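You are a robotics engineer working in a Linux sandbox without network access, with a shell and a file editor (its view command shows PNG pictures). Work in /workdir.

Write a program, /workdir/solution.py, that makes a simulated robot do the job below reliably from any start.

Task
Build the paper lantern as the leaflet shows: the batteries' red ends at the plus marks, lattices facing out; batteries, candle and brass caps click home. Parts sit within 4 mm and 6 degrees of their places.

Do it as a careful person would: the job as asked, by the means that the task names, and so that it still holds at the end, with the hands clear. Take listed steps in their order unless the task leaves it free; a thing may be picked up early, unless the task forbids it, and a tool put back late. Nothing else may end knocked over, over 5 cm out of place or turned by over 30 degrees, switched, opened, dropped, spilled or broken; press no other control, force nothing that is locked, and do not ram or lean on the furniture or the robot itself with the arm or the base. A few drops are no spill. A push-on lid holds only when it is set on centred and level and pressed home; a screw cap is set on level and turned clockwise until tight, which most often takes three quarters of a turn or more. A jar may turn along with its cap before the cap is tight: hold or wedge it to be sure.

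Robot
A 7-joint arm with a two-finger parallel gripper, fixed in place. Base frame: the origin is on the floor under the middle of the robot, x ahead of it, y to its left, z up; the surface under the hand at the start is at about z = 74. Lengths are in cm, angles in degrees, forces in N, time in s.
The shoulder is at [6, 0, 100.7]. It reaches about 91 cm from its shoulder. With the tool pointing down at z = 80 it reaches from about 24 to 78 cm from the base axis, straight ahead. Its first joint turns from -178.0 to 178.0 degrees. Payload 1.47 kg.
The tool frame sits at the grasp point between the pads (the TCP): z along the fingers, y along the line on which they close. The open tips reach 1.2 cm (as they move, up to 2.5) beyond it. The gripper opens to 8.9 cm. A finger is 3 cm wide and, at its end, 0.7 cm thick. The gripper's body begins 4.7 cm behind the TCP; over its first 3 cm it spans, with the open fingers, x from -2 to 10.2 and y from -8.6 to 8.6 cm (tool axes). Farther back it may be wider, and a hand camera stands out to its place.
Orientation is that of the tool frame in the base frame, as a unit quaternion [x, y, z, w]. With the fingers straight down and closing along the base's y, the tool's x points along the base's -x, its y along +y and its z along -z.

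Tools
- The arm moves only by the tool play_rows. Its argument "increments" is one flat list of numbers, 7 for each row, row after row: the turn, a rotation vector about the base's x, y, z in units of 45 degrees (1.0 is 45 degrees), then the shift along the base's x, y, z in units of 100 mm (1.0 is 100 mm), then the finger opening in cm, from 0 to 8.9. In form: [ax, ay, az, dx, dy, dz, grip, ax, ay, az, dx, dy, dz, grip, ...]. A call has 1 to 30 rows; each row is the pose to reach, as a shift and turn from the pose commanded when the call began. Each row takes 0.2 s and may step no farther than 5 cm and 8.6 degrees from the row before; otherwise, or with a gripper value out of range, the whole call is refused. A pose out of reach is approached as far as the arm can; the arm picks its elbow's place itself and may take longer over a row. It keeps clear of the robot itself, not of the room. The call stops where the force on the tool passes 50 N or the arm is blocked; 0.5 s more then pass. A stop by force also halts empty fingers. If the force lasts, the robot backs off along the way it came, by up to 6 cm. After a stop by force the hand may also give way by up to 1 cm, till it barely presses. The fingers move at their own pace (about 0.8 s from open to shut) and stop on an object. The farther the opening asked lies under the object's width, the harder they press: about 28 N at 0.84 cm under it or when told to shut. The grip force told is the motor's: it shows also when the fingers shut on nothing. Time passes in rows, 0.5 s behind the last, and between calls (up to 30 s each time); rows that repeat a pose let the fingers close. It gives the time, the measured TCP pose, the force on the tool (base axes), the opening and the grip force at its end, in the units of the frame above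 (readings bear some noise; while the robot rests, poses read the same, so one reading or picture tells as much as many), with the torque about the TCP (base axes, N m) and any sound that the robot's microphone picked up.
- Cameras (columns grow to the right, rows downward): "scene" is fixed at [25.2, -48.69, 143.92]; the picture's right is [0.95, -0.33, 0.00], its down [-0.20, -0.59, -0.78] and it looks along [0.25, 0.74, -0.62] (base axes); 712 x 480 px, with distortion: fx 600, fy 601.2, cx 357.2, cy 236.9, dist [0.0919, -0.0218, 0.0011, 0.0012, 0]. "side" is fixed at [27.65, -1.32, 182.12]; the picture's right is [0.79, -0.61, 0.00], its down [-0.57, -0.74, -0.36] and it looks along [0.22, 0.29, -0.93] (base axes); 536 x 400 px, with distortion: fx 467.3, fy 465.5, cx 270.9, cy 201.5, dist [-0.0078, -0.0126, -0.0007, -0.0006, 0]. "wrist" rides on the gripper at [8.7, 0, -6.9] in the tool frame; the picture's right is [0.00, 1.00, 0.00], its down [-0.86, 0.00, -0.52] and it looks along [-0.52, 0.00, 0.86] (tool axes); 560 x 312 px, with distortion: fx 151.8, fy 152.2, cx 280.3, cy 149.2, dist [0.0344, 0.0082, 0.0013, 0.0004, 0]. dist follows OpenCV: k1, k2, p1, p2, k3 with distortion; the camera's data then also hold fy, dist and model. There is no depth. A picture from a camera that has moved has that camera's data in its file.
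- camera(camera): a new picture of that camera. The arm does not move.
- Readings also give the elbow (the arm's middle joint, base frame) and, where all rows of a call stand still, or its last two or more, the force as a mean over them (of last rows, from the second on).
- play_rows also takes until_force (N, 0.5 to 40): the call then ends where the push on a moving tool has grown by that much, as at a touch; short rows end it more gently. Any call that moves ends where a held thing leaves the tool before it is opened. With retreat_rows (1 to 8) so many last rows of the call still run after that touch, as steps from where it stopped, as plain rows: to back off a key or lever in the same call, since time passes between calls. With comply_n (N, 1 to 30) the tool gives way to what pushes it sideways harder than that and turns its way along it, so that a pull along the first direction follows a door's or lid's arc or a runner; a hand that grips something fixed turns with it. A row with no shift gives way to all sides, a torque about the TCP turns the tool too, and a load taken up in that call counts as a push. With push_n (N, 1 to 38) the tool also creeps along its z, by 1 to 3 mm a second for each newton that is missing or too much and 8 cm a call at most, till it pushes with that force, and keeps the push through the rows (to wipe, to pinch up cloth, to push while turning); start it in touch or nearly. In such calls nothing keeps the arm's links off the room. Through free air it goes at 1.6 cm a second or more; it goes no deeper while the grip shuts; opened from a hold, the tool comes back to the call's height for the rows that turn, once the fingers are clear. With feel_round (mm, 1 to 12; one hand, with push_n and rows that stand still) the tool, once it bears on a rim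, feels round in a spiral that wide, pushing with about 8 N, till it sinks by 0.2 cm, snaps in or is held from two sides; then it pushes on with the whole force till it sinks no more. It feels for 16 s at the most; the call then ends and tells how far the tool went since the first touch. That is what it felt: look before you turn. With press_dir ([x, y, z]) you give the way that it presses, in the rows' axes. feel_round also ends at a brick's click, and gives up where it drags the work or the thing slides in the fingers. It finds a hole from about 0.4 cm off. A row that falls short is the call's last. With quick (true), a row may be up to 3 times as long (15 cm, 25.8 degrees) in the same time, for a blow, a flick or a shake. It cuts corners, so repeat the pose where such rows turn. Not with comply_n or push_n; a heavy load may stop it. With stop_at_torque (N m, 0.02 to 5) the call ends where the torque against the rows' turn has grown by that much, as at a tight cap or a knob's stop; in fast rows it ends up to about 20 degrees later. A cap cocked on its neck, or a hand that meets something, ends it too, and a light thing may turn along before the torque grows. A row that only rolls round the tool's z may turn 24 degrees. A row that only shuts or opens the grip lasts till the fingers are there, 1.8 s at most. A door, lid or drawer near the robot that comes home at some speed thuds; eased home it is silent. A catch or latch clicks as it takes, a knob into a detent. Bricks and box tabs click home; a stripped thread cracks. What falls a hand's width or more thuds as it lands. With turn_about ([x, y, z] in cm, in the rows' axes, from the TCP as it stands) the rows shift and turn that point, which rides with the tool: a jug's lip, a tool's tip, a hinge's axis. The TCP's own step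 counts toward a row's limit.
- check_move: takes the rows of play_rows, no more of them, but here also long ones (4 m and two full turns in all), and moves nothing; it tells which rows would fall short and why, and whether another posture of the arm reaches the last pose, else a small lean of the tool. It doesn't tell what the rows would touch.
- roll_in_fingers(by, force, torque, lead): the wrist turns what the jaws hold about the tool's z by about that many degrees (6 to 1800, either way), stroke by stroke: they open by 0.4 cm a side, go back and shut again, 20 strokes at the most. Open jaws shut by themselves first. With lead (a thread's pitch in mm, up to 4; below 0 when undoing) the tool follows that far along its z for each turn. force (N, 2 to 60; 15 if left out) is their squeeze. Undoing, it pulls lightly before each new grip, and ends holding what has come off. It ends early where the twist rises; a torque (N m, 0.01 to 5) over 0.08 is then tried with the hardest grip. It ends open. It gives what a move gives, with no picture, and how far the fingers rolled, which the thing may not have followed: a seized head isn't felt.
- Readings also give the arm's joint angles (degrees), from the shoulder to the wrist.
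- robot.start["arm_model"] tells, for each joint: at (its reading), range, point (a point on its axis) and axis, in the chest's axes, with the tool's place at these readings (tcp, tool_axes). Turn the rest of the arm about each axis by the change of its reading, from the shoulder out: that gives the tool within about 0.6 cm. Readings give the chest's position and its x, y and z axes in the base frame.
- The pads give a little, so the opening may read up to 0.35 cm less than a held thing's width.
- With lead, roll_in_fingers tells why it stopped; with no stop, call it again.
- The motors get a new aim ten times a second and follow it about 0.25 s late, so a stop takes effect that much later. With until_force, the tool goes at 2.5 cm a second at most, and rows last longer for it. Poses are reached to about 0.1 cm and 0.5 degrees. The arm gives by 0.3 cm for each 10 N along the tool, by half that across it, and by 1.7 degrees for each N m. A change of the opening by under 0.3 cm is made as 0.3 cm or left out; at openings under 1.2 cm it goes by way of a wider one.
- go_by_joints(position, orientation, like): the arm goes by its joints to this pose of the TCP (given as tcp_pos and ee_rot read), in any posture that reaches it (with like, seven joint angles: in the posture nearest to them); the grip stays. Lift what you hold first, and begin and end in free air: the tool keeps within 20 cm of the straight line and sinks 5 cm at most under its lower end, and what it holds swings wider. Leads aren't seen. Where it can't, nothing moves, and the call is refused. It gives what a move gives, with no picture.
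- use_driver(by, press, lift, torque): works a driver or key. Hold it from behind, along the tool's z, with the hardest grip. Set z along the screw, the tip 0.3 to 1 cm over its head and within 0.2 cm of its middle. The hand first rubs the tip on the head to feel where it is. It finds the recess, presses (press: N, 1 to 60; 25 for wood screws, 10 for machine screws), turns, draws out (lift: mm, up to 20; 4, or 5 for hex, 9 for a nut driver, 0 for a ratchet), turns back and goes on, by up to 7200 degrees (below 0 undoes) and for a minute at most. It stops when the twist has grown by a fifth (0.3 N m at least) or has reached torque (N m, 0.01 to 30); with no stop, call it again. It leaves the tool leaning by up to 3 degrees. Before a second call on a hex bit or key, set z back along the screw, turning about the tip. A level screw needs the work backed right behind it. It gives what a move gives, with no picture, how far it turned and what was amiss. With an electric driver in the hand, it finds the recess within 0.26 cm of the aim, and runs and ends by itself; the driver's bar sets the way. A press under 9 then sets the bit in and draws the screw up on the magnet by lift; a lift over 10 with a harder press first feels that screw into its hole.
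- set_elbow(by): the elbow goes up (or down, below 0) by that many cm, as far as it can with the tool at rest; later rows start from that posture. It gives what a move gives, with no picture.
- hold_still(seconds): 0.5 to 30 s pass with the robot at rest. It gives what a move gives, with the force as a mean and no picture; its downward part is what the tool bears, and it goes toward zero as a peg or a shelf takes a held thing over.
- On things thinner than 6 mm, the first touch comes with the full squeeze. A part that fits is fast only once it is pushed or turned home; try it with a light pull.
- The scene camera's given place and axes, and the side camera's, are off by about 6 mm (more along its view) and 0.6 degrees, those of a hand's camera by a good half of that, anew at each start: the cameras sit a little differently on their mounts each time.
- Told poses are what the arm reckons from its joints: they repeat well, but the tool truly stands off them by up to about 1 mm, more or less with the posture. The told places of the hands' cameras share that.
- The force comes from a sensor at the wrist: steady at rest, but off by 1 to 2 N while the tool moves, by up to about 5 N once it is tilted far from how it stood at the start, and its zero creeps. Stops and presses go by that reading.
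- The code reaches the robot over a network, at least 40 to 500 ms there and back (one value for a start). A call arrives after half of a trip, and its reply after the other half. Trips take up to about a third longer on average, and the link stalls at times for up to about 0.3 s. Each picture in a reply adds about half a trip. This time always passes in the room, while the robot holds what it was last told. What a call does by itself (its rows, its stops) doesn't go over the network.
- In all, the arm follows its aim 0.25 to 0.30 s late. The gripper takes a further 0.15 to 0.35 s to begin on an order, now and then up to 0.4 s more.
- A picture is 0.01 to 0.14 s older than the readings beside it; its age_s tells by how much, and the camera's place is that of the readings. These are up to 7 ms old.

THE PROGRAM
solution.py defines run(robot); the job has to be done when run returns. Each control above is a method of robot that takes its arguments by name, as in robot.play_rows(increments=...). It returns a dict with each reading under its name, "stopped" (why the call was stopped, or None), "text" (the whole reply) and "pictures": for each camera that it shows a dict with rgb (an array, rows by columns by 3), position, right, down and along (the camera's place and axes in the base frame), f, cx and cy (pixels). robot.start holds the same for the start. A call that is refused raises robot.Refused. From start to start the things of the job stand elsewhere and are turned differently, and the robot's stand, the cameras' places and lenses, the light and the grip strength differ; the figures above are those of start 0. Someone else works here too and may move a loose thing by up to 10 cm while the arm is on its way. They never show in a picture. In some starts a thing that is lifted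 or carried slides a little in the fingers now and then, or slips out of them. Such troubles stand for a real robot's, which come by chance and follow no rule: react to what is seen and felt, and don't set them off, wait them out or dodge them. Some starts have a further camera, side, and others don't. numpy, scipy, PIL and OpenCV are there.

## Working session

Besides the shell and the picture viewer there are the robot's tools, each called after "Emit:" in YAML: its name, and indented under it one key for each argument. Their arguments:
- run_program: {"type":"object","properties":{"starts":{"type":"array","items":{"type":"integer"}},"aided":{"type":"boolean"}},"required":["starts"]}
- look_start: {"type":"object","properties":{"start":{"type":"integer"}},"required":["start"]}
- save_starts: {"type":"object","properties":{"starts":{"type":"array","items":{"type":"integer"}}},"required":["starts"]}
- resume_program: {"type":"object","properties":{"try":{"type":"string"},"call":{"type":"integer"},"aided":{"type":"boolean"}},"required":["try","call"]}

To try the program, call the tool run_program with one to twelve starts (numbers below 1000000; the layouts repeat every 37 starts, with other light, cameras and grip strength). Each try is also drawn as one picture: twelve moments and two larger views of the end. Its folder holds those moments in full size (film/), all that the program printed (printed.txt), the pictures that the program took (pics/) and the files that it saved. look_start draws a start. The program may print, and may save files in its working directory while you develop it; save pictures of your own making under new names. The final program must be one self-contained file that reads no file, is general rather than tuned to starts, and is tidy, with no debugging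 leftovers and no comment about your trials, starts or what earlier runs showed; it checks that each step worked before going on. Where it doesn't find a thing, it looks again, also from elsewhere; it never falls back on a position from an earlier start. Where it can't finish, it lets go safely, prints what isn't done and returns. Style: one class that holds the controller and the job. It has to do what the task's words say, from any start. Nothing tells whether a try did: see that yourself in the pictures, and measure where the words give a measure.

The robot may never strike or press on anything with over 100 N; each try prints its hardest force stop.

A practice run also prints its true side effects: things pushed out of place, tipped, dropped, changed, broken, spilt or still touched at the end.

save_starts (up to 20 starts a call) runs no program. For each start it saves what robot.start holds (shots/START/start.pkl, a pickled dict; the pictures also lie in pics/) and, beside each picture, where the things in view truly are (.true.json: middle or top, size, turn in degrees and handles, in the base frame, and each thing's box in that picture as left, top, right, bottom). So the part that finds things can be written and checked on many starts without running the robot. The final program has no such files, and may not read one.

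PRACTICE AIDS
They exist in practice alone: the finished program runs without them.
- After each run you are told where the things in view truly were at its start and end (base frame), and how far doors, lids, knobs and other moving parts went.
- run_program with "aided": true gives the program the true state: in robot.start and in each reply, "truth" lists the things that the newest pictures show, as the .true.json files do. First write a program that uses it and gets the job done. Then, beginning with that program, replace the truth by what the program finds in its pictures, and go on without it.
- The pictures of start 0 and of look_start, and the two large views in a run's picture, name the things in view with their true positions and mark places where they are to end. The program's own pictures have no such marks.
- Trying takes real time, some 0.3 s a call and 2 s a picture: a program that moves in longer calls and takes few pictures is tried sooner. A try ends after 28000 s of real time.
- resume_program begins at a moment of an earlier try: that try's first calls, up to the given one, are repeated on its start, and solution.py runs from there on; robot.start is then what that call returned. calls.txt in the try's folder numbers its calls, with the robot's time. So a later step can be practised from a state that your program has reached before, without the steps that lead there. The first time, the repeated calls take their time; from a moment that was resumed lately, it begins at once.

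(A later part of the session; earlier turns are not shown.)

```bash
cd /workdir && cat src/m_builder.py | head -520
```

```text
# ---------------------------------------------------------------- the builder

WORKSPACE = (40, 10), 75
GIVE = 0.015
DETENT = 0.2
SEATED = 0.45
SWAYS = (0.6, 0.9, 1.1, 1.1, 1.3, 1.1, 1.3, 1.1)
ACROSS = (0, 0.09, -0.09, 0, 0.18, -0.18, 0.05, -0.05, 0.27, -0.27)
SEARCH_PATTERN = [(0, 0)] + [(r * np.cos(a), r * np.sin(a)) for r, count in ((0.15, 6), (0.3, 10))
                             for a in np.arange(count) * 2 * np.pi / count]


class LanternBuilder:
    """Moves the arm, keeps track of the things on the table and builds the lantern."""

    def __init__(self, robot):
        self.robot = robot
        self.working_on = self.latched = None
        self.pictures = self.searches = 0
        self.read(robot.start)
        self.aim, self.asked = self.tool, min(self.opening, WIDEST)
        self.camera = self.fix = np.eye(4)
        self.things, self.steps = [], leaflet_steps()
        self.table = self.plinth = self.held = None

    # ------------------------------------------------------------ moving

    def read(self, reply):
        self.reply = reply
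        self.tool = pose(Rotation.from_quat(reply["ee_rot"]).as_matrix(), reply["tcp_pos"])
        self.force, self.opening = np.array(reply["ft_force"], float), reply["grip_width"]
        self.joints = np.array(reply["joint angles"], float)
        for sound in re.findall("snap|click|pop", reply["text"]):
            self.latched = None if sound == "pop" else self.working_on

    def play(self, rows, opening=None, **options):
        """Runs through tool poses and tells whether the arm got to the last of them."""
        self.asked = self.asked if opening is None else float(np.clip(opening, 0, WIDEST))
        while rows:
            count = 1
            while count < min(len(rows), 30) and apart(self.aim, rows[count])[1] < 120:
                count += 1
            sent, rows = rows[:count], rows[count:]
            increments = [np.r_[rotation_between(self.aim, T) / 45, (T - self.aim)[:3, 3] / 10, self.asked] for T in sent]
            self.read(self.robot.play_rows(increments=np.ravel(increments).tolist(), **options))
            halted = bool(self.reply["stopped"]) or "out of reach" in self.reply["text"]
            if "on the row's line" in self.reply["text"]:
                way = [blend(A, B, share) for A, B in zip([self.aim] + sent, sent) for share in np.linspace(0, 1, 11)]
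                self.aim = min(way, key=lambda T: np.linalg.norm((T - self.tool)[:3, 3]))
            else:
                self.aim = self.tool if halted else sent[-1]
            if apart(self.aim, self.tool)[0] > 0.3 + 0.08 * np.linalg.norm(self.force):
                self.aim, halted = self.tool, True
            if halted:
                return False
        return True

    def line(self, goal, step=2.0, opening=None, **options):
        return self.play(straight_leg(self.aim, goal, step), opening, **options)

    def rise(self, height, step=2.0):
        return self.line(moved(self.aim, height * Z), step)

    def set_fingers(self, opening):
        self.play([self.aim] * 2, opening)

    def others(self, *items):
        """All things but these and the one in the hand."""
        left_out = [item.number for item in items] + ([self.held.item.number] if self.held else [])
        return [other for other in self.things if other.number not in left_out]

    def load(self, opening=None):
        if self.held:
            return hand_load(self.opening, self.held.item.model, self.held.grip)
        return hand_load(max(self.opening, opening or 0))

    def place_about_axis(self):
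        """The aim in polar terms, its twist counted the way the wrist is wound."""
        place = to_polar(self.aim)
        if abs(place[5]) > 120 and place[5] * self.joints[6] > 0:
            place[5] -= 360 * np.sign(place[5])
        return place

    def follow_route(self, goal, opening=None):
        rows = route(self.place_about_axis(), goal, self.load(opening), room_of(self.others()))
        if rows is None:
            raise RuntimeError("there is no way for the hand")
        arrived = self.play(rows, opening)
        self.check_hold()
        return arrived

    def swing_to(self, goal, like):
        """Goes to a pose by the joints, in a posture like the given one; tells whether that could be done."""
        try:
            self.read(self.robot.go_by_joints(position=goal[:3, 3].tolist(), like=np.array(like, float).tolist(),
                                              orientation=Rotation.from_matrix(goal[:3, :3]).as_quat().tolist()))
        except self.robot.Refused:
            return False
        self.aim = goal if apart(goal, self.tool)[0] < 0.25 else self.tool
        self.check_hold()
        return True

    def straighten_arm(self):
        """Brings the elbow, which wanders as the arm moves, back over the middle of the arm."""
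        start, room = self.place_about_axis(), room_of(self.others())
        free = [p for p in (raised(start, start[2] + up) for up in range(0, 40, 4))
                if gap(from_polar(p), self.load(), room, 6) > 5]
        if free and free[0][2] > start[2]:
            self.follow_route(free[0])
        place = self.place_about_axis()
        if self.joints[5] < 0 or not self.swing_to(self.aim, [place[0], self.joints[1], 0, self.joints[3], 0, self.joints[5], -place[5]]):
            self.rise(max(0, 108 - self.aim[2, 3]))
            self.swing_to(from_polar((place[0], 42, 112, 0, 0, 0)), [place[0], 0, 0, 100, 0, 80, 0])

    def travel(self, goal, opening=None):
        """Goes to a pose, over whatever stands in the way."""
        if goal is None:
            raise RuntimeError("there is no place for the hand")
        for again in (False, True):
            if again or abs(self.joints[2]) > 50 or self.joints[5] < 0:
                self.straighten_arm()
            arrived = self.follow_route(to_polar(goal), opening)
            distance, angle = apart(self.tool, goal)
            if 0.13 < distance < 0.6 and angle < 3 and not self.reply["stopped"]:
                self.note("resync", None, round(distance, 2), round(angle, 1))  #DEV
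                self.aim = self.tool
                arrived = self.line(goal)
            if arrived:
                return
            self.note("SHORT", None, self.reply["stopped"], np.round(apart(self.aim, goal), 1), self.joints)  #DEV
        raise RuntimeError("the arm did not get where it was sent")

    # ------------------------------------------------------------ looking

    def snap(self):
        picture = self.robot.camera(camera="wrist")["pictures"]["wrist"]
        view = make_view(picture, self.tool, self.opening)
        self.pictures += 1
        self.camera = blend(self.camera, inverse(self.tool) @ view.told, 1 / self.pictures)
        view.tool, view.fix = view.told @ inverse(self.camera), self.fix
        if self.held:
            self.held.item.pose = view.tool @ self.held.grip
        self.seen(view, picture)  #DEV
        return view

    def look_at(self, point, distance, twist=None, earlier=()):
        self.travel(vantage(np.array(point), distance, self.aim, self.load(), self.others(), twist, earlier))
        return self.snap()

    def look_round(self, point, distance, count=2):
        views = []
        for _ in range(count):
            views.append(self.look_at(point, distance, earlier=views))
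        return views

    def screens(self, *items):
        """The things that may hide these from the camera."""
        return [other for other in self.things if not other.lost and all(other is not item for item in items)]

    def carried(self, item):
        return [other for other in self.things if other.carrier is item]

    def move(self, item, T):
        """Notes a new pose for a thing and for all that it carries."""
        change = (on_table(item.model, T) if is_large(item.model) else T) @ inverse(item.pose)
        for other in [item] + self.carried(item):
            other.pose = change @ other.pose

    def set_lost(self, item, lost):
        for other in [item] + self.carried(item):
            other.lost, other.views = lost, []

    def collect(self, model, views, centre, half):
        """Searches the views for the things of a model that are lost or not yet known."""
        known = [item for item in self.things if item.model is model]
        lost = [item for item in known if item.lost]
        wanted = next(count for kind, count in STOCK if kind is model) - len(known) + len(lost)
        for result in search(model, views, self.screens(), self.table, centre, half, wanted) if wanted else ():
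            if lost:
                item = lost.pop(np.argmin([apart(other.pose, result.pose)[0] for other in lost]))
            else:
                item = thing(model, result.pose)
                self.things += [item] + [thing(part, item.pose @ T, item) for part, T in RACKED.get(model.name, ())]
            self.move(item, result.pose)
            self.set_lost(item, False)
            item.views = result.views
            self.note("found", result)  #DEV

    def sweep(self, radius, height, azimuths):
        views = []
        for azimuth in sorted(azimuths, reverse=bool(bearing(self.aim[:3, 3] - SHOULDER) > 15)):
            T = from_polar((azimuth, radius, height, 0, -20, 0))
            if gap(T, self.load(), room_of(self.others())) > 1.5:
                self.travel(T)
                views.append(self.snap())
        return views

    def survey(self):
        """Finds the table, the large things on it and as many of the small ones as show."""
        self.rise(max(0, 110 - self.aim[2, 3]))
        views = []
        for radius, height, azimuths in ((44, 114, (75, 35, -5, -45)), (52, 110, (95, 55, 15, -25, -65))):
            views += self.sweep(radius, height, azimuths)
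            self.table = table_outline(views, *WORKSPACE)
            for model, _ in STOCK[:4] if self.table is not None else ():
                self.collect(model, views, *WORKSPACE)
            if sum(is_large(item.model) for item in self.things) == 4:
                break
        else:
            raise RuntimeError("the plinth, the mats and the leaflet were not all found")
        self.plinth = next(item for item in self.things if item.model is PLINTH)
        self.calibrate()
        for view in views:
            view.fix = self.fix
        for mat in [item for item in self.things if is_mat(item)]:
            close = []
            for x in (8, -8):
                close.append(self.look_at(apply(mat.pose, (x, -9, 0)), 27, earlier=close))
            mat.views = mat.views + close
            views += close
        for item in self.things:
            if is_large(item.model) and item is not self.plinth:
                self.refit(item, item.views, (0.5, 0.5, 0.03, 0.1, 0.1, 2))
        for model, _ in STOCK[4:9]:
            self.collect(model, views, *WORKSPACE)

    def calibrate(self):
        """Finds how the camera sits on the hand from views of the plinth from all sides."""
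        for _ in range(4):
            T, others = self.plinth.pose, self.screens(self.plinth)
            views = [self.look_at(T[:3, 3], distance, twist) for twist, distance in ((-110, 19), (-20, 30), (15, 17), (110, 19))]
            for reaches in ((12, 10, 8, 6, 4, 3), (8, 6, 4, 3, 2, 1.5, 1.5, 1.5)):
                T = fit(PLINTH, on_table(PLINTH, T), views, (1, 1, 0.03, 0.1, 0.1, 3), others, reaches,
                        camera_spread=(0.4, 0.4, 0.6, 0.5, 0.5, 0.5)).pose
            self.note("calibrated", fit_level(PLINTH, T, views, [0.01] * 6, others, (1.5,)), np.round([agreement(PLINTH, T, view, others) for view in views], 2), vec(views[0].fix))  #DEV
            if min(agreement(PLINTH, T, view, others) for view in views) > 0.38:
                self.fix = views[0].fix
                return self.move(self.plinth, T)
            self.find_again(self.plinth)
        raise RuntimeError("the plinth could not be measured")

    def refit(self, item, views, spread):
        """Measures a thing anew whose pose is nearly known; tells whether it is there."""
        others = self.screens(item)
        results = [fit_level(item.model, item.pose @ turn(X, lean), views, spread, others, (5, 4, 3, 2, 1.5, 1.5))
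                   for lean in ((0, -4, 4, -8, 8) if item.model in PANELS else (0,))]
        result = max(results, key=lambda other: other.worth + 0.05 * (other is results[0]))
        newest = agreement(item.model, result.pose, views[-1], others)
        self.note("refit", result, round(newest, 2), apply(result.pose, item.model.middle) - middle_of(item), rotation_between(item.pose, result.pose))  #DEV
        if newest < 0.25 or newest < 0.55 and result.colour < 0.25:
            return False
        self.move(item, result.pose)
        item.views = views[-3:]
        return True

    def relocate(self, item, views, afresh=False):
        """Measures a part in views of which the last is new; tells whether it is still there."""
        if item.carrier is not None:
            return self.refit(item, views, IN_RACK)
        model, others = item.model, self.screens(item)
        result = locate(model, item.pose, views, others)
        if afresh:
            rival = identify(model, plan_under(item, others), views, others)
            result = rival if rival.worth > 1.03 * result.worth else result
            result = rolled_right(result, others) if model is POST else result
        newest, alone = agreement(model, result.pose, views[-1], others), locate(model, result.pose, views[-1:], others)
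        drift = np.linalg.norm(np.subtract(*project(views[-1], [middle_of(result), middle_of(alone)])))
        self.note("locate", result, f"new {newest:.2f} alone {alone.score:.2f} {drift:.1f} up {result.pose[2, 2]:.2f}", apply(result.pose, item.model.middle) - middle_of(item))  #DEV
        if newest < 0.28 or not convincing(result) or alone.score > newest + 0.2 and drift > 4:
            return False
        item.pose, item.views = twin_near(model, result.pose, item.pose), views[-3:]
        return True

    def measure_plinth(self, views, farthest=1.2):
        """Measures the plinth with all that is built on it; tells whether it is there."""
        plinth, parts = self.plinth, self.carried(self.plinth)
        model = joined(PLINTH, [(part.model, inverse(plinth.pose) @ part.pose) for part in parts])
        others, results = self.screens(plinth, *parts), []
        for radius in np.arange(0, farthest + 0.1, 0.4):
            results += [fit(model, moved(plinth.pose, by), views, (0.4, 0.4, 0.03, 0.1, 0.1, 2), others)
                        for by in ring(radius, 0, max(1, round(12 * radius)))]
            result = max(results, key=lambda other: other.score)
            if result.score > 0.48:
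                break
        self.note("plinth", judged(result, views, others), len(results), (result.pose - plinth.pose)[:3, 3], round(rotation_between(plinth.pose, result.pose)[2], 1), result.error[[0, 1, 5]])  #DEV
        stayed = misfit(PLINTH, result.pose, plinth.pose) < 0.3
        if result.score < (0.25 if stayed else 0.36) or result.seen < 200:
            return False
        self.move(plinth, result.pose)
        return True

    def find_again(self, item):
        """Looks for a thing that is not where it was: first round about that place, then everywhere."""
        self.set_lost(item, True)
        if item.carrier is not None and not self.held:
            self.find_again(item.carrier)
            if self.refit(item, [self.look_at(middle_of(item), 22)], IN_RACK):
                return
            item.carrier, item.lost = None, True
        centre, views = np.r_[middle_of(item)[:2], MAT_TOP], []
        for distance in (32, 26, 26):
            views.append(self.look_at(centre, distance + 8 * is_large(item.model), earlier=views))
            if len(views) > 1:
                self.collect(item.model, views, centre, 14 + item.model.radius)
                if not item.lost:
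                    return
        self.search_table(item.model)
        if item.lost:
            raise RuntimeError(f"a {item.model.name} was not found again")

    def find_plinth(self):
        """Finds the plinth anew; only a pose that also fits all that is built on it counts."""
        plinth, before = self.plinth, self.plinth.pose
        if self.measure_plinth(self.look_round(before[:3, 3], 34), 2.4):
            return
        try:
            self.find_again(plinth)
            if not self.measure_plinth(self.look_round(plinth.pose[:3, 3], 30)):
                raise RuntimeError("the plinth was not found again")
        except RuntimeError:
            self.move(plinth, before)
            self.set_lost(plinth, False)
            raise

    def search_table(self, model):
        """Looks over the whole table for the missing things of a model, each time from other places."""
        self.searches += 1
        before = sum(item.model is model for item in self.screens())
        for radius, height, step in ((42, 110, 32), (58, 102, 24), (36, 104, 32)):
            azimuths = np.arange(-65, 100, step) + self.searches * 0.38 % 1 * step
            self.collect(model, self.sweep(radius, height, azimuths), *WORKSPACE)
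            if sum(item.model is model for item in self.screens()) > before:
                return

    def inspect(self, item):
        """Takes a close look at a part, and finds it again if it has gone."""
        last_known = item.pose
        for _ in range(3):
            if item.lost:
                self.find_again(item)
            point, distance = middle_of(item), 15.5 + item.model.radius / 2
            views = self.look_round(point, distance + 3, 1) if item.carrier else self.look_round(point, distance, 2 + (item.model is POST))
            if self.relocate(item, views, afresh=True):
                return
            item.pose, item.lost = item.pose if item.carrier else last_known, True
        raise RuntimeError(f"a {item.model.name} could not be made out")

    # ------------------------------------------------------------ holding

    def check_hold(self):
        if self.held and (self.opening < self.held.width - 0.25 or "left the tool" in self.reply["text"]):
            item, grip, self.held = self.held.item, self.held.grip, None
            item.pose, item.lost = self.tool @ grip, True
            raise RuntimeError(f"a {item.model.name} slipped out of the fingers")

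    def measure_hold(self, view):
        """Measures how the part lies between the pads; it may have slid or swung there."""
        held, model = self.held, self.held.item.model
        anchor = apply(held.grip, held.manner.anchor)
        T, pivot = view.tool @ held.grip, view.tool @ shift(*anchor)
        depth = tip_reach(self.opening) - apply(held.grip, held.manner.contacts)[:, 2].min()
        result = fit(model, T, [view], (0.15, 0.01, 0.06, 0.2, 2, 0.3), (), (4, 3, 2, 1.5, 1.5), pivot)
        slid = [fit(model, start @ inverse(pivot) @ T, [view], (0.15, 0.01, 0.3, 0.2, 4, 0.3), (), (6, 4, 3, 2, 1.5), start)
                for drop in np.arange(0, np.clip(depth, 0, 4) + 0.5, 0.42) for swing in (-18, -8, 0, 8, 18)
                for start in [moved(pivot, -drop * Z) @ turn(Y, swing)]]

        def merit(other):
            return other.score * min(1, 1.1 * other.seen / (result.seen + 1))

        best = max(slid, key=lambda other: merit(other) - 0.004 * apart(other.pose, T)[1])
        self.note("hold", judged(result, [view], ()), vec(inverse(pivot) @ result.pose @ inverse(T) @ pivot)[::2], f"| alt {best.score:.2f} n{best.seen:.0f}", vec(inverse(pivot) @ best.pose @ inverse(T) @ pivot)[::2], self.opening)  #DEV
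        if merit(best) - 0.004 * apart(best.pose, T)[1] > result.score + 0.08:
            result = best
            self.note("slid", judged(result, [view], ()), vec(inverse(pivot) @ result.pose @ inverse(T) @ pivot)[::2])  #DEV
        held.grip = straightened(inverse(view.tool) @ result.pose, held.manner)
        held.item.pose = view.tool @ held.grip

    def has_slid(self):
        """Whether the held part lies much otherwise than when the fingers closed on it."""
        held = self.held
        distance, angle = apart(held.taken @ shift(*held.manner.anchor), held.grip @ shift(*held.manner.anchor))
        return distance > 0.6 or angle > 2.5

    def pick(self, item, plan):
        """Takes a thing as planned and lifts it; tells whether the plan still fitted it."""
        planned = item.pose @ plan.grasp
        self.travel(standoff(item, planned), plan.opening)
        if not self.relocate(item, item.views + [self.snap()]):
            item.lost = True
            self.inspect(item)
            return False
        tool = item.pose @ plan.grasp
        distance, angle = apart(planned, tool)
        if distance > 0.6 or angle > 7:
            return False
        before = standoff(item, tool)
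        self.line(before)
        self.play(straight_leg(before, tool @ shift(z=-0.6), 0.4) + straight_leg(tool @ shift(z=-0.6), tool, 0.15), until_force=5)
        if apart(self.tool, tool)[0] > 0.25:
            self.line(before)
            raise RuntimeError(f"the fingers met something at a {item.model.name}")
        self.set_fingers(plan.manner.thinnest - 0.9)
        if not plan.manner.thinnest - 0.3 < self.opening < plan.manner.width + 0.3:
            self.set_fingers(plan.opening)
            self.line(before)
            raise RuntimeError(f"the fingers did not get hold of a {item.model.name}")
        grip = straightened(inverse(self.tool) @ item.pose, plan.manner)
        self.held = SimpleNamespace(item=item, grip=grip, taken=grip, manner=plan.manner, width=self.opening, origin=item.pose)
        item.carrier, item.views = None, []
        self.rise(lift_of(item) + 1.5, 0.8)
        self.check_hold()
        self.measure_hold(self.snap())
        return True

    def let_go(self, rise):
        """Opens the fingers a little and draws them up."""
        held, self.held = self.held, None
        held.item.pose = self.tool @ held.grip
        self.set_fingers(held.manner.width + RELEASE)
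        self.rise(rise, 1.2)

    def lower(self, goal, force=4.0, step=0.1):
        """Goes slowly to a pose or to a touch before it; gives the height that is left."""
        self.line(goal, step, until_force=force)
        self.check_hold()
        return self.tool[2, 3] - goal[2, 3]

    def touch_down(self, place):
        """Lowers the held thing until it bears on something, with the tool at about this pose."""
        self.travel(moved(place, HOVER * Z))
        if self.lower(moved(place, 0.7 * Z), 4, 0.5) > 0.3:
            self.rise(0.5)
        self.lower(moved(place, -1.0 * Z), 3, 0.08)

    def square_up(self, stand):
        """Lets the held panel settle on its lower edge between loosened fingers, and takes it anew, upright."""
        held = self.held
        panel = self.tool @ held.grip
        panel = flat(*panel[:2, 3], stand[2, 3], bearing(panel[:3, 0]))
        upright = panel @ shift(z=held.manner.anchor[2]) @ turn(X if held.grip[0, 0] > 0 else Y, 180)
        self.set_fingers(held.manner.width + RELEASE)
        self.play(straight_leg(self.aim, upright, 0.4, 3), until_force=6)
        self.set_fingers(held.manner.width - 0.9)
        panel = inverse(self.tool) @ panel
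        self.rise(HOVER, 0.8)
        self.check_hold()
        view = self.snap()
        result = max((fit(held.item.model, view.tool @ panel @ shift(x), [view], (0.3, 0.01, 0.03, 0.2, 0.2, 0.3), (), (4, 3, 2, 1.5, 1.5))
                      for x in np.arange(-1.5, 1.6, 0.25)), key=lambda other: other.score)
        self.note("squared", judged(result, [view], ()), vec(inverse(view.tool @ panel) @ result.pose))  #DEV
        held.grip = held.taken = straightened(inverse(view.tool) @ result.pose, held.manner)

    def set_aside(self, plan):
        """Puts the held thing on a free place; a panel, which can't stand alone, is only taken anew there."""
        item, corners = self.held.item, self.held.item.model.corners

        def place():
            T = plan.goal @ inverse(self.held.grip)
            if np.ptp(apply(plan.goal, corners)[:, 2]) < 13:
                T = pose(plan.place[:3, :3], (plan.place @ inverse(self.held.grip @ plan.grasp))[:3, 3])
            return moved(T, (apply(plan.goal, corners)[:, 2].min() - apply(T @ self.held.grip, corners)[:, 2].min()) * Z)

        self.travel(moved(place(), HOVER * Z))
        self.measure_hold(self.snap())
        self.touch_down(place())
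        item.moves += 1
        if item.model in PANELS:
            return self.square_up(plan.goal)
        self.let_go(HOVER + 2)
        item.pose = plan.goal

    def put_back(self):
        """Lets the held thing go where it was taken."""
        if self.held:
            self.touch_down(self.held.origin @ inverse(self.held.grip))
            self.let_go(HOVER + 2)

    # ------------------------------------------------------------ mounting

    def enter(self, seat_tool, seat):
        """Feels round a seat until the held part dips into it; gives the tool's pose at the seat."""
        depth, first = min(0.7, seat.entry - 0.05), 2 * seat.tries % 7
        for offset in SEARCH_PATTERN[first:] + SEARCH_PATTERN[:first]:
            T = moved(seat_tool, (*offset, 0))
            if self.lower(moved(T, (seat.entry + 0.35) * Z), 5, 0.5) > 0.3:
                break
            left = self.lower(moved(T, (seat.entry - depth) * Z))
            self.note("probe", None, np.round(offset, 2), round(left, 2), vec(self.tool @ inverse(self.aim))[3:], (self.tool - self.aim)[:3, 3], self.force)  #DEV
            if left < depth - (0.35 if seat.entry > 1 else 0.05):
                return T
            self.line(moved(T, (seat.entry + 0.35) * Z))
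        raise RuntimeError(f"a {seat.model.name} did not go into its seat")

    def enter_grooves(self, panel):
        """Dips one lower corner of the held panel into its groove, then the other; gives the tool's pose at the seat.

        The panel then weaves on its way down, so that a post which it has only pushed aside falls back over it.
        """
        side = np.sign(self.held.grip[0, 0])
        corner, to_tool = shift(side * 5.45), inverse(self.held.grip)

        def at(height, along, lean, first, second):
            slant = turn(Z, np.degrees(side * (first - second) / 10.9)) @ turn(Y, side * lean)
            return panel @ shift(side * along, first, 12 + height) @ corner @ slant @ inverse(corner) @ to_tool

        for first in ACROSS:
            if self.lower(at(0.35, -0.12, 4.5, first, 0), 4, 0.5) > 0.3:
                raise RuntimeError("a panel met something over its grooves")
            left = self.lower(at(-0.5, -0.12, 4.5, first, 0), 3, 0.08)
            self.note("corner A", None, first, round(left, 2), apply(inverse(panel) @ self.tool @ self.held.grip, [(side * 5.45, 0, 0), (-side * 5.45, 0, 0)]).ravel(), self.force, self.reply["ft_torque"])  #DEV
            if left < 0.2:
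                break
            self.line(at(0.35, -0.12, 4.5, first, 0))
        else:
            raise RuntimeError("a panel did not go into its first groove")
        for second, along in zip(ACROSS, itertools.cycle((0.15, 0.25, 0.25))):
            self.line(at(-0.5, along, 4.5, first, second))
            self.play(straight_leg(self.aim, at(-0.55, along, 0, first, second), 1, 0.45), until_force=3)
```

```bash
cd /workdir && sed -n 520,762p src/m_builder.py
```

```text
            self.play(straight_leg(self.aim, at(-0.55, along, 0, first, second), 1, 0.45), until_force=3)
            corners = apply(inverse(panel) @ self.tool @ self.held.grip, [(side * 5.45, 0, 0), (-side * 5.45, 0, 0)])
            self.note("corner B", None, second, corners.ravel(), self.force, self.reply["ft_torque"], bool(self.reply["stopped"]))  #DEV
            if corners[1, 2] < 11.7:
                weave = [(0.3 * np.sin(a), -0.7 - a / 3.5) for a in np.linspace(0, 4 * np.pi, 17)]
                self.play([at(height, 0, 0, across, across) for across, height in weave], until_force=6)
                return panel @ to_tool
            self.line(at(-0.5, along, 4.5, first, second))
        raise RuntimeError("a panel did not go into its second groove")

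    def work_in(self, T, seat):
        """Lowers the held part to its seat, with small circles where it may hang on an edge; gives the height left."""
        least, most = WORKING.get(seat.key[0], (0, 4))
        x, y = self.plinth.pose[:3, 0], self.plinth.pose[:3, 1] * (seat.model is not BATTERY)
        for count, radius in enumerate((0.2, 0.3, 0.45, 0.6, None)):
            left = self.lower(moved(T, -0.3 * Z), 4) - 0.3
            self.note("lowered", None, round(left, 2), self.force)  #DEV
            if count == most or count >= least and left < 0.2:
                return left
            centre = moved(T, (left - 0.15) * Z)
            self.play([moved(centre, radius * (np.cos(a) * x + np.sin(a) * y)) for a in np.linspace(0, 4 * np.pi, 13)] + [centre])

    def interlock(self, T):
        """Sways the held rail on its pins under a light push until its notches take; gives the height left.

        The posts lean along with it, so the circles have to be wide before one rail slides on the other.
        """
        for count, radius in enumerate((*SWAYS, None)):
            left = self.lower(moved(T, -0.4 * Z), 4) - 0.4
            self.note("lowered", None, round(left, 2), self.force)  #DEV
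            if 0.12 < left < 0.5:
                left = self.lower(moved(T, -0.8 * Z), 10, 0.15) - 0.8
                self.note("lowered", None, f"H{left:.2f}", self.force)  #DEV
            if left < 0.18 or radius is None:
                return left
            centre, angles = moved(T, (left - 0.25) * Z), (-1) ** count * np.linspace(0, 2.4 * np.pi, 30)
            radii = radius * np.minimum(1, np.minimum(np.arange(30), np.arange(30)[::-1]) / 3)
            self.play([moved(centre, self.plinth.pose[:3, :3] @ (r * np.cos(a), r * np.sin(a), 0)) for r, a in zip(radii, angles)])
            self.note("swayed", None, radius, round(self.tool[2, 3] - T[2, 3], 2), self.force, self.reply["ft_torque"])  #DEV

    def sits(self, item, seat, views):
        """Whether the views show a part in its seat, ready to be pressed home if it has to click."""
        self.measure_plinth(views)
        model, others = item.model, self.screens(item)
        T = moved(self.plinth.pose @ seat.pose, DETENT * (model.name in PRESSING) * Z)
        results = [fit_level(model, moved(T, up * Z) @ turn(Y, np.degrees(slant / model.radius)) @ turn(X, roll), views,
                             (0.2, 0.2, 0.15, 2, 2, 2), others, (4, 3, 2, 1.5, 1.5))
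                   for up, slant, roll in ((0, 0, 0), (0.6, 0, 0), (0.3, 0.4, 0), (0.3, -0.4, 0), (0.4, 0, 9), (0.4, 0, -9))]
        benefit = 0.18 if model.name in PRESSING else 0.05
        result = max(results, key=lambda other: other.score + benefit * (other is results[0]))
        self.note("check", result, round(misfit(model, result.pose, T), 2), apply(result.pose, model.middle) - apply(T, model.middle), np.round([r.score for r in results], 2))  #DEV
        item.pose = result.pose
        return result.score > 0.3 and misfit(model, result.pose, T) < SEATED

    def press_home(self, item, seat):
        """Presses a part down with the finger tips until it clicks."""
        top, opening = PRESSING[item.model.name]
        point, room = (self.plinth.pose @ seat.pose)[:3, 3] + top * Z, room_of(self.others(item))
        poses = [hand_pose(point + tip_reach(opening) * Z, bearing(self.plinth.pose[:3, 0]) + k * 90) for k in range(4)]
        T = min(poses, key=lambda T: strain(T) + apart(T, self.aim)[1] / 100 + 9 * (gap(T, hand_load(opening), room) < 0.1))
        self.travel(moved(T, 3 * Z), opening)
        for _ in range(3):
            self.line(moved(T, 1.2 * Z))
            self.lower(moved(T, -0.2 * Z), 5, 0.15)
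            touch = self.aim
            while item is not self.latched and self.force[2] < 39 and self.aim[2, 3] > T[2, 3] - 2.6:
                deeper = np.clip((42 - self.force[2]) / 30, 0.12, 0.3)
                if not self.line(moved(self.aim, np.r_[GIVE * self.force[:2], -deeper]), 0.2):
                    break
            self.note("pressed", None, item is self.latched, round(self.tool[2, 3] - T[2, 3], 2), self.force, self.opening)  #DEV
            self.play(straight_leg(self.aim, touch, 0.4) + straight_leg(touch, moved(T, 3 * Z), 1.5))
            if item is self.latched:
                return
        raise RuntimeError(f"a {item.model.name} did not click home")

    def hover(self, plan):
        """Brings the held part over its seat, by what the camera shows of both."""
        def wanted():
            return moved(self.plinth.pose @ plan.goal @ inverse(self.held.grip), plan.rise * Z)

        for _ in range(4):
            self.travel(wanted())
            view = self.snap()
            self.measure_hold(view)
            if not self.measure_plinth([view]):
                self.find_plinth()
                raise RuntimeError("the plinth was not where it had been")
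            distance, angle = apart(self.aim, wanted())
            if distance < 0.5 and angle < 3:
                return

    def insert(self, goal, seat):
        """Works the held part into its seat."""
        model = seat.model
        T = self.enter_grooves(goal) if model in PANELS else self.enter(goal @ inverse(self.held.grip), seat)
        if self.tool[2, 3] > T[2, 3] + 1.7:
            self.lower(moved(T, 0.8 * Z), 5, 0.3)
        left = self.interlock(T) if model is RAIL else self.work_in(T, seat)
        if left > 0.8:
            raise RuntimeError(f"a {model.name} stuck on its way down")

    def secure(self, item, seat):
        """Notes a part that sits in its seat as built, after pressing it home if it has to click."""
        if item.model.name in PRESSING and item is not self.latched:
            self.press_home(item, seat)
        item.pose, item.carrier, seat.part = self.plinth.pose @ seat.pose, self.plinth, item

    def mount(self, plan):
        """Carries the held part to its seat and puts it in."""
        item, seat = self.held.item, plan.seat
        self.hover(plan)
        if item.model in PANELS and self.has_slid():
            raise RuntimeError("a panel has slid in the fingers")
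        goal = self.plinth.pose @ plan.goal
        try:
            self.insert(goal, seat)
        except RuntimeError:
            self.rise(max(1, goal[2, 3] + plan.rise - (self.aim @ self.held.grip)[2, 3]) if self.held else 4, 1.0)
            self.check_hold()
            raise
        finally:
            seat.tries += 1
        self.let_go(7)
        if not self.sits(item, seat, [self.snap()]) and not self.sits(item, seat, self.look_round(middle_of(item), 18 + item.model.radius)):
            self.inspect(item)
            measured = item.pose
            if not self.sits(item, seat, item.views):
                item.pose = measured
                raise RuntimeError(f"a {item.model.name} does not sit in its place")
        self.secure(item, seat)

    # ------------------------------------------------------------ the job

    def plan_for(self, item, seats):
        plans = (best_plan(item, seats, self.plinth, self.things, self.table, self.held, slack) for slack in (0, 0.15))
        return next(filter(None, plans), None)

    def deliver(self, plan, seats):
        """Takes the held part where the plan says; after a mishap it tries anew, then sets the part down."""
        item = self.held.item
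        for attempt in range(9):
            try:
                self.mount(plan) if plan.seat else self.set_aside(plan)
                take_anew = False
            except RuntimeError as trouble:
                self.note("MISHAP", None, trouble)  #DEV
                if not self.held:
                    raise
                item.shunned += [plan.place] * (not self.has_slid())
                take_anew = self.has_slid() or attempt > 0 if item.model in PANELS else attempt > 1 + 2 * (item.model is POST)
            plan = self.held and (take_anew and self.plan_for(item, []) or self.plan_for(item, seats))
            if not plan:
                break
            self.note("replan", None, plan.seat and plan.seat.key, f"cost {plan.cost:.1f} tilt {tilt_of(plan.place):.0f}", plan.place[:3, 3])  #DEV
        self.put_back()

    def choose(self, seats):
        """The loose part to take next for some seats; one that lies on the plinth comes first."""
        model = seats[0].model

        def rank(item):
            in_the_way = np.abs(apply(inverse(self.plinth.pose), middle_of(item))[:2]).max() < 8
            distance = np.linalg.norm((middle_of(item) - SHOULDER)[:2])
            return item.failures - 3 * in_the_way, -distance if model in PANELS else distance

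        for _ in range(3):
            loose = [item for item in self.things if item.model is model and item.carrier is not self.plinth]
            if model is RAIL:
                loose = sorted(loose, key=lambda item: -item.pose[2, 2] * seats[0].pose[2, 2])[:len(seats)]
            if loose:
                return min(loose, key=rank)
            self.search_table(model)
        raise RuntimeError(f"no {model.name} was found")

    def fetch(self, item, seats):
        """One attempt at putting a part into one of the seats, or at making it ready for that."""
        item.failures += 1
        self.working_on = item
        self.inspect(item)
        for seat in seats:
            if item.failures % 3 and misfit(item.model, item.pose, self.plinth.pose @ seat.pose) < SEATED:
                return self.secure(item, seat)
        for _ in range(3):
            plan = self.plan_for(item, seats)
            if plan is None:
                return self.make_room(item, seats)
            self.note("plan", None, item.model.name, plan.seat and plan.seat.key, f"cost {plan.cost:.1f} open {plan.opening:.1f} gap {plan.gap:.2f} tilt {tilt_of(item.pose @ plan.grasp):.0f}/{tilt_of(plan.place):.0f}", vec(plan.grasp))  #DEV
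            tool = item.pose @ plan.grasp
            try:
                taken = self.pick(item, plan)
            except RuntimeError:
                item.shunned.append(tool)
                raise
            if taken:
                item.failures = 0
                return self.deliver(plan, seats)

    def make_room(self, item, seats):
        """Sets aside a loose neighbour that keeps the hand from a part."""
        near = [other for other in self.others(item) if other.carrier is None and not is_large(other.model) and other.model not in PANELS
                and np.linalg.norm(middle_of(other) - middle_of(item)) < 9 + other.model.radius + item.model.radius]
        for other in sorted(near, key=lambda other: np.linalg.norm(middle_of(other) - middle_of(item))) if seats else ():
            if best_plan(item, seats, self.plinth, self.others(other), self.table):
                self.note("MAKING ROOM", None, item.model.name, other.model.name)  #DEV
                return self.fetch(other, [])
        raise RuntimeError(f"there is no way to take a {item.model.name}")

    def build(self):
        if self.plinth is None:  #DEV
            self.survey()  #DEDENT
        for name, seats in self.steps:
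            for _ in range(5 * len(seats) + 6):
                free = [seat for seat in seats if seat.part is None]
                if free:
                    self.checkpoint(name)  #DEV
                    item = self.choose(free)
                    try:
                        self.fetch(item, free)
                    except RuntimeError as trouble:
                        self.note("TROUBLE", None, trouble)  #DEV
                        if self.held or item.failures > 7:
                            raise
            if any(seat.part is None for seat in seats):
                raise RuntimeError(f"the {name} are not all in place")

    def withdraw(self):
        """Takes the hand up and away, empty."""
        if self.held:
            self.let_go(2)
        self.follow_route(raised(self.place_about_axis(), 110))

    def run(self):
        for task in (self.build, self.put_back, self.withdraw):
            try:
                task()
            except (RuntimeError, self.robot.Refused) as trouble:
                print("Stopped:", trouble)
        missing = [name for name, seats in self.steps if any(seat.part is None for seat in seats)]
        print("Not done: " + ", ".join(missing) if missing else "The lantern is built.")


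def run(robot):
    LanternBuilder(robot).run()
```

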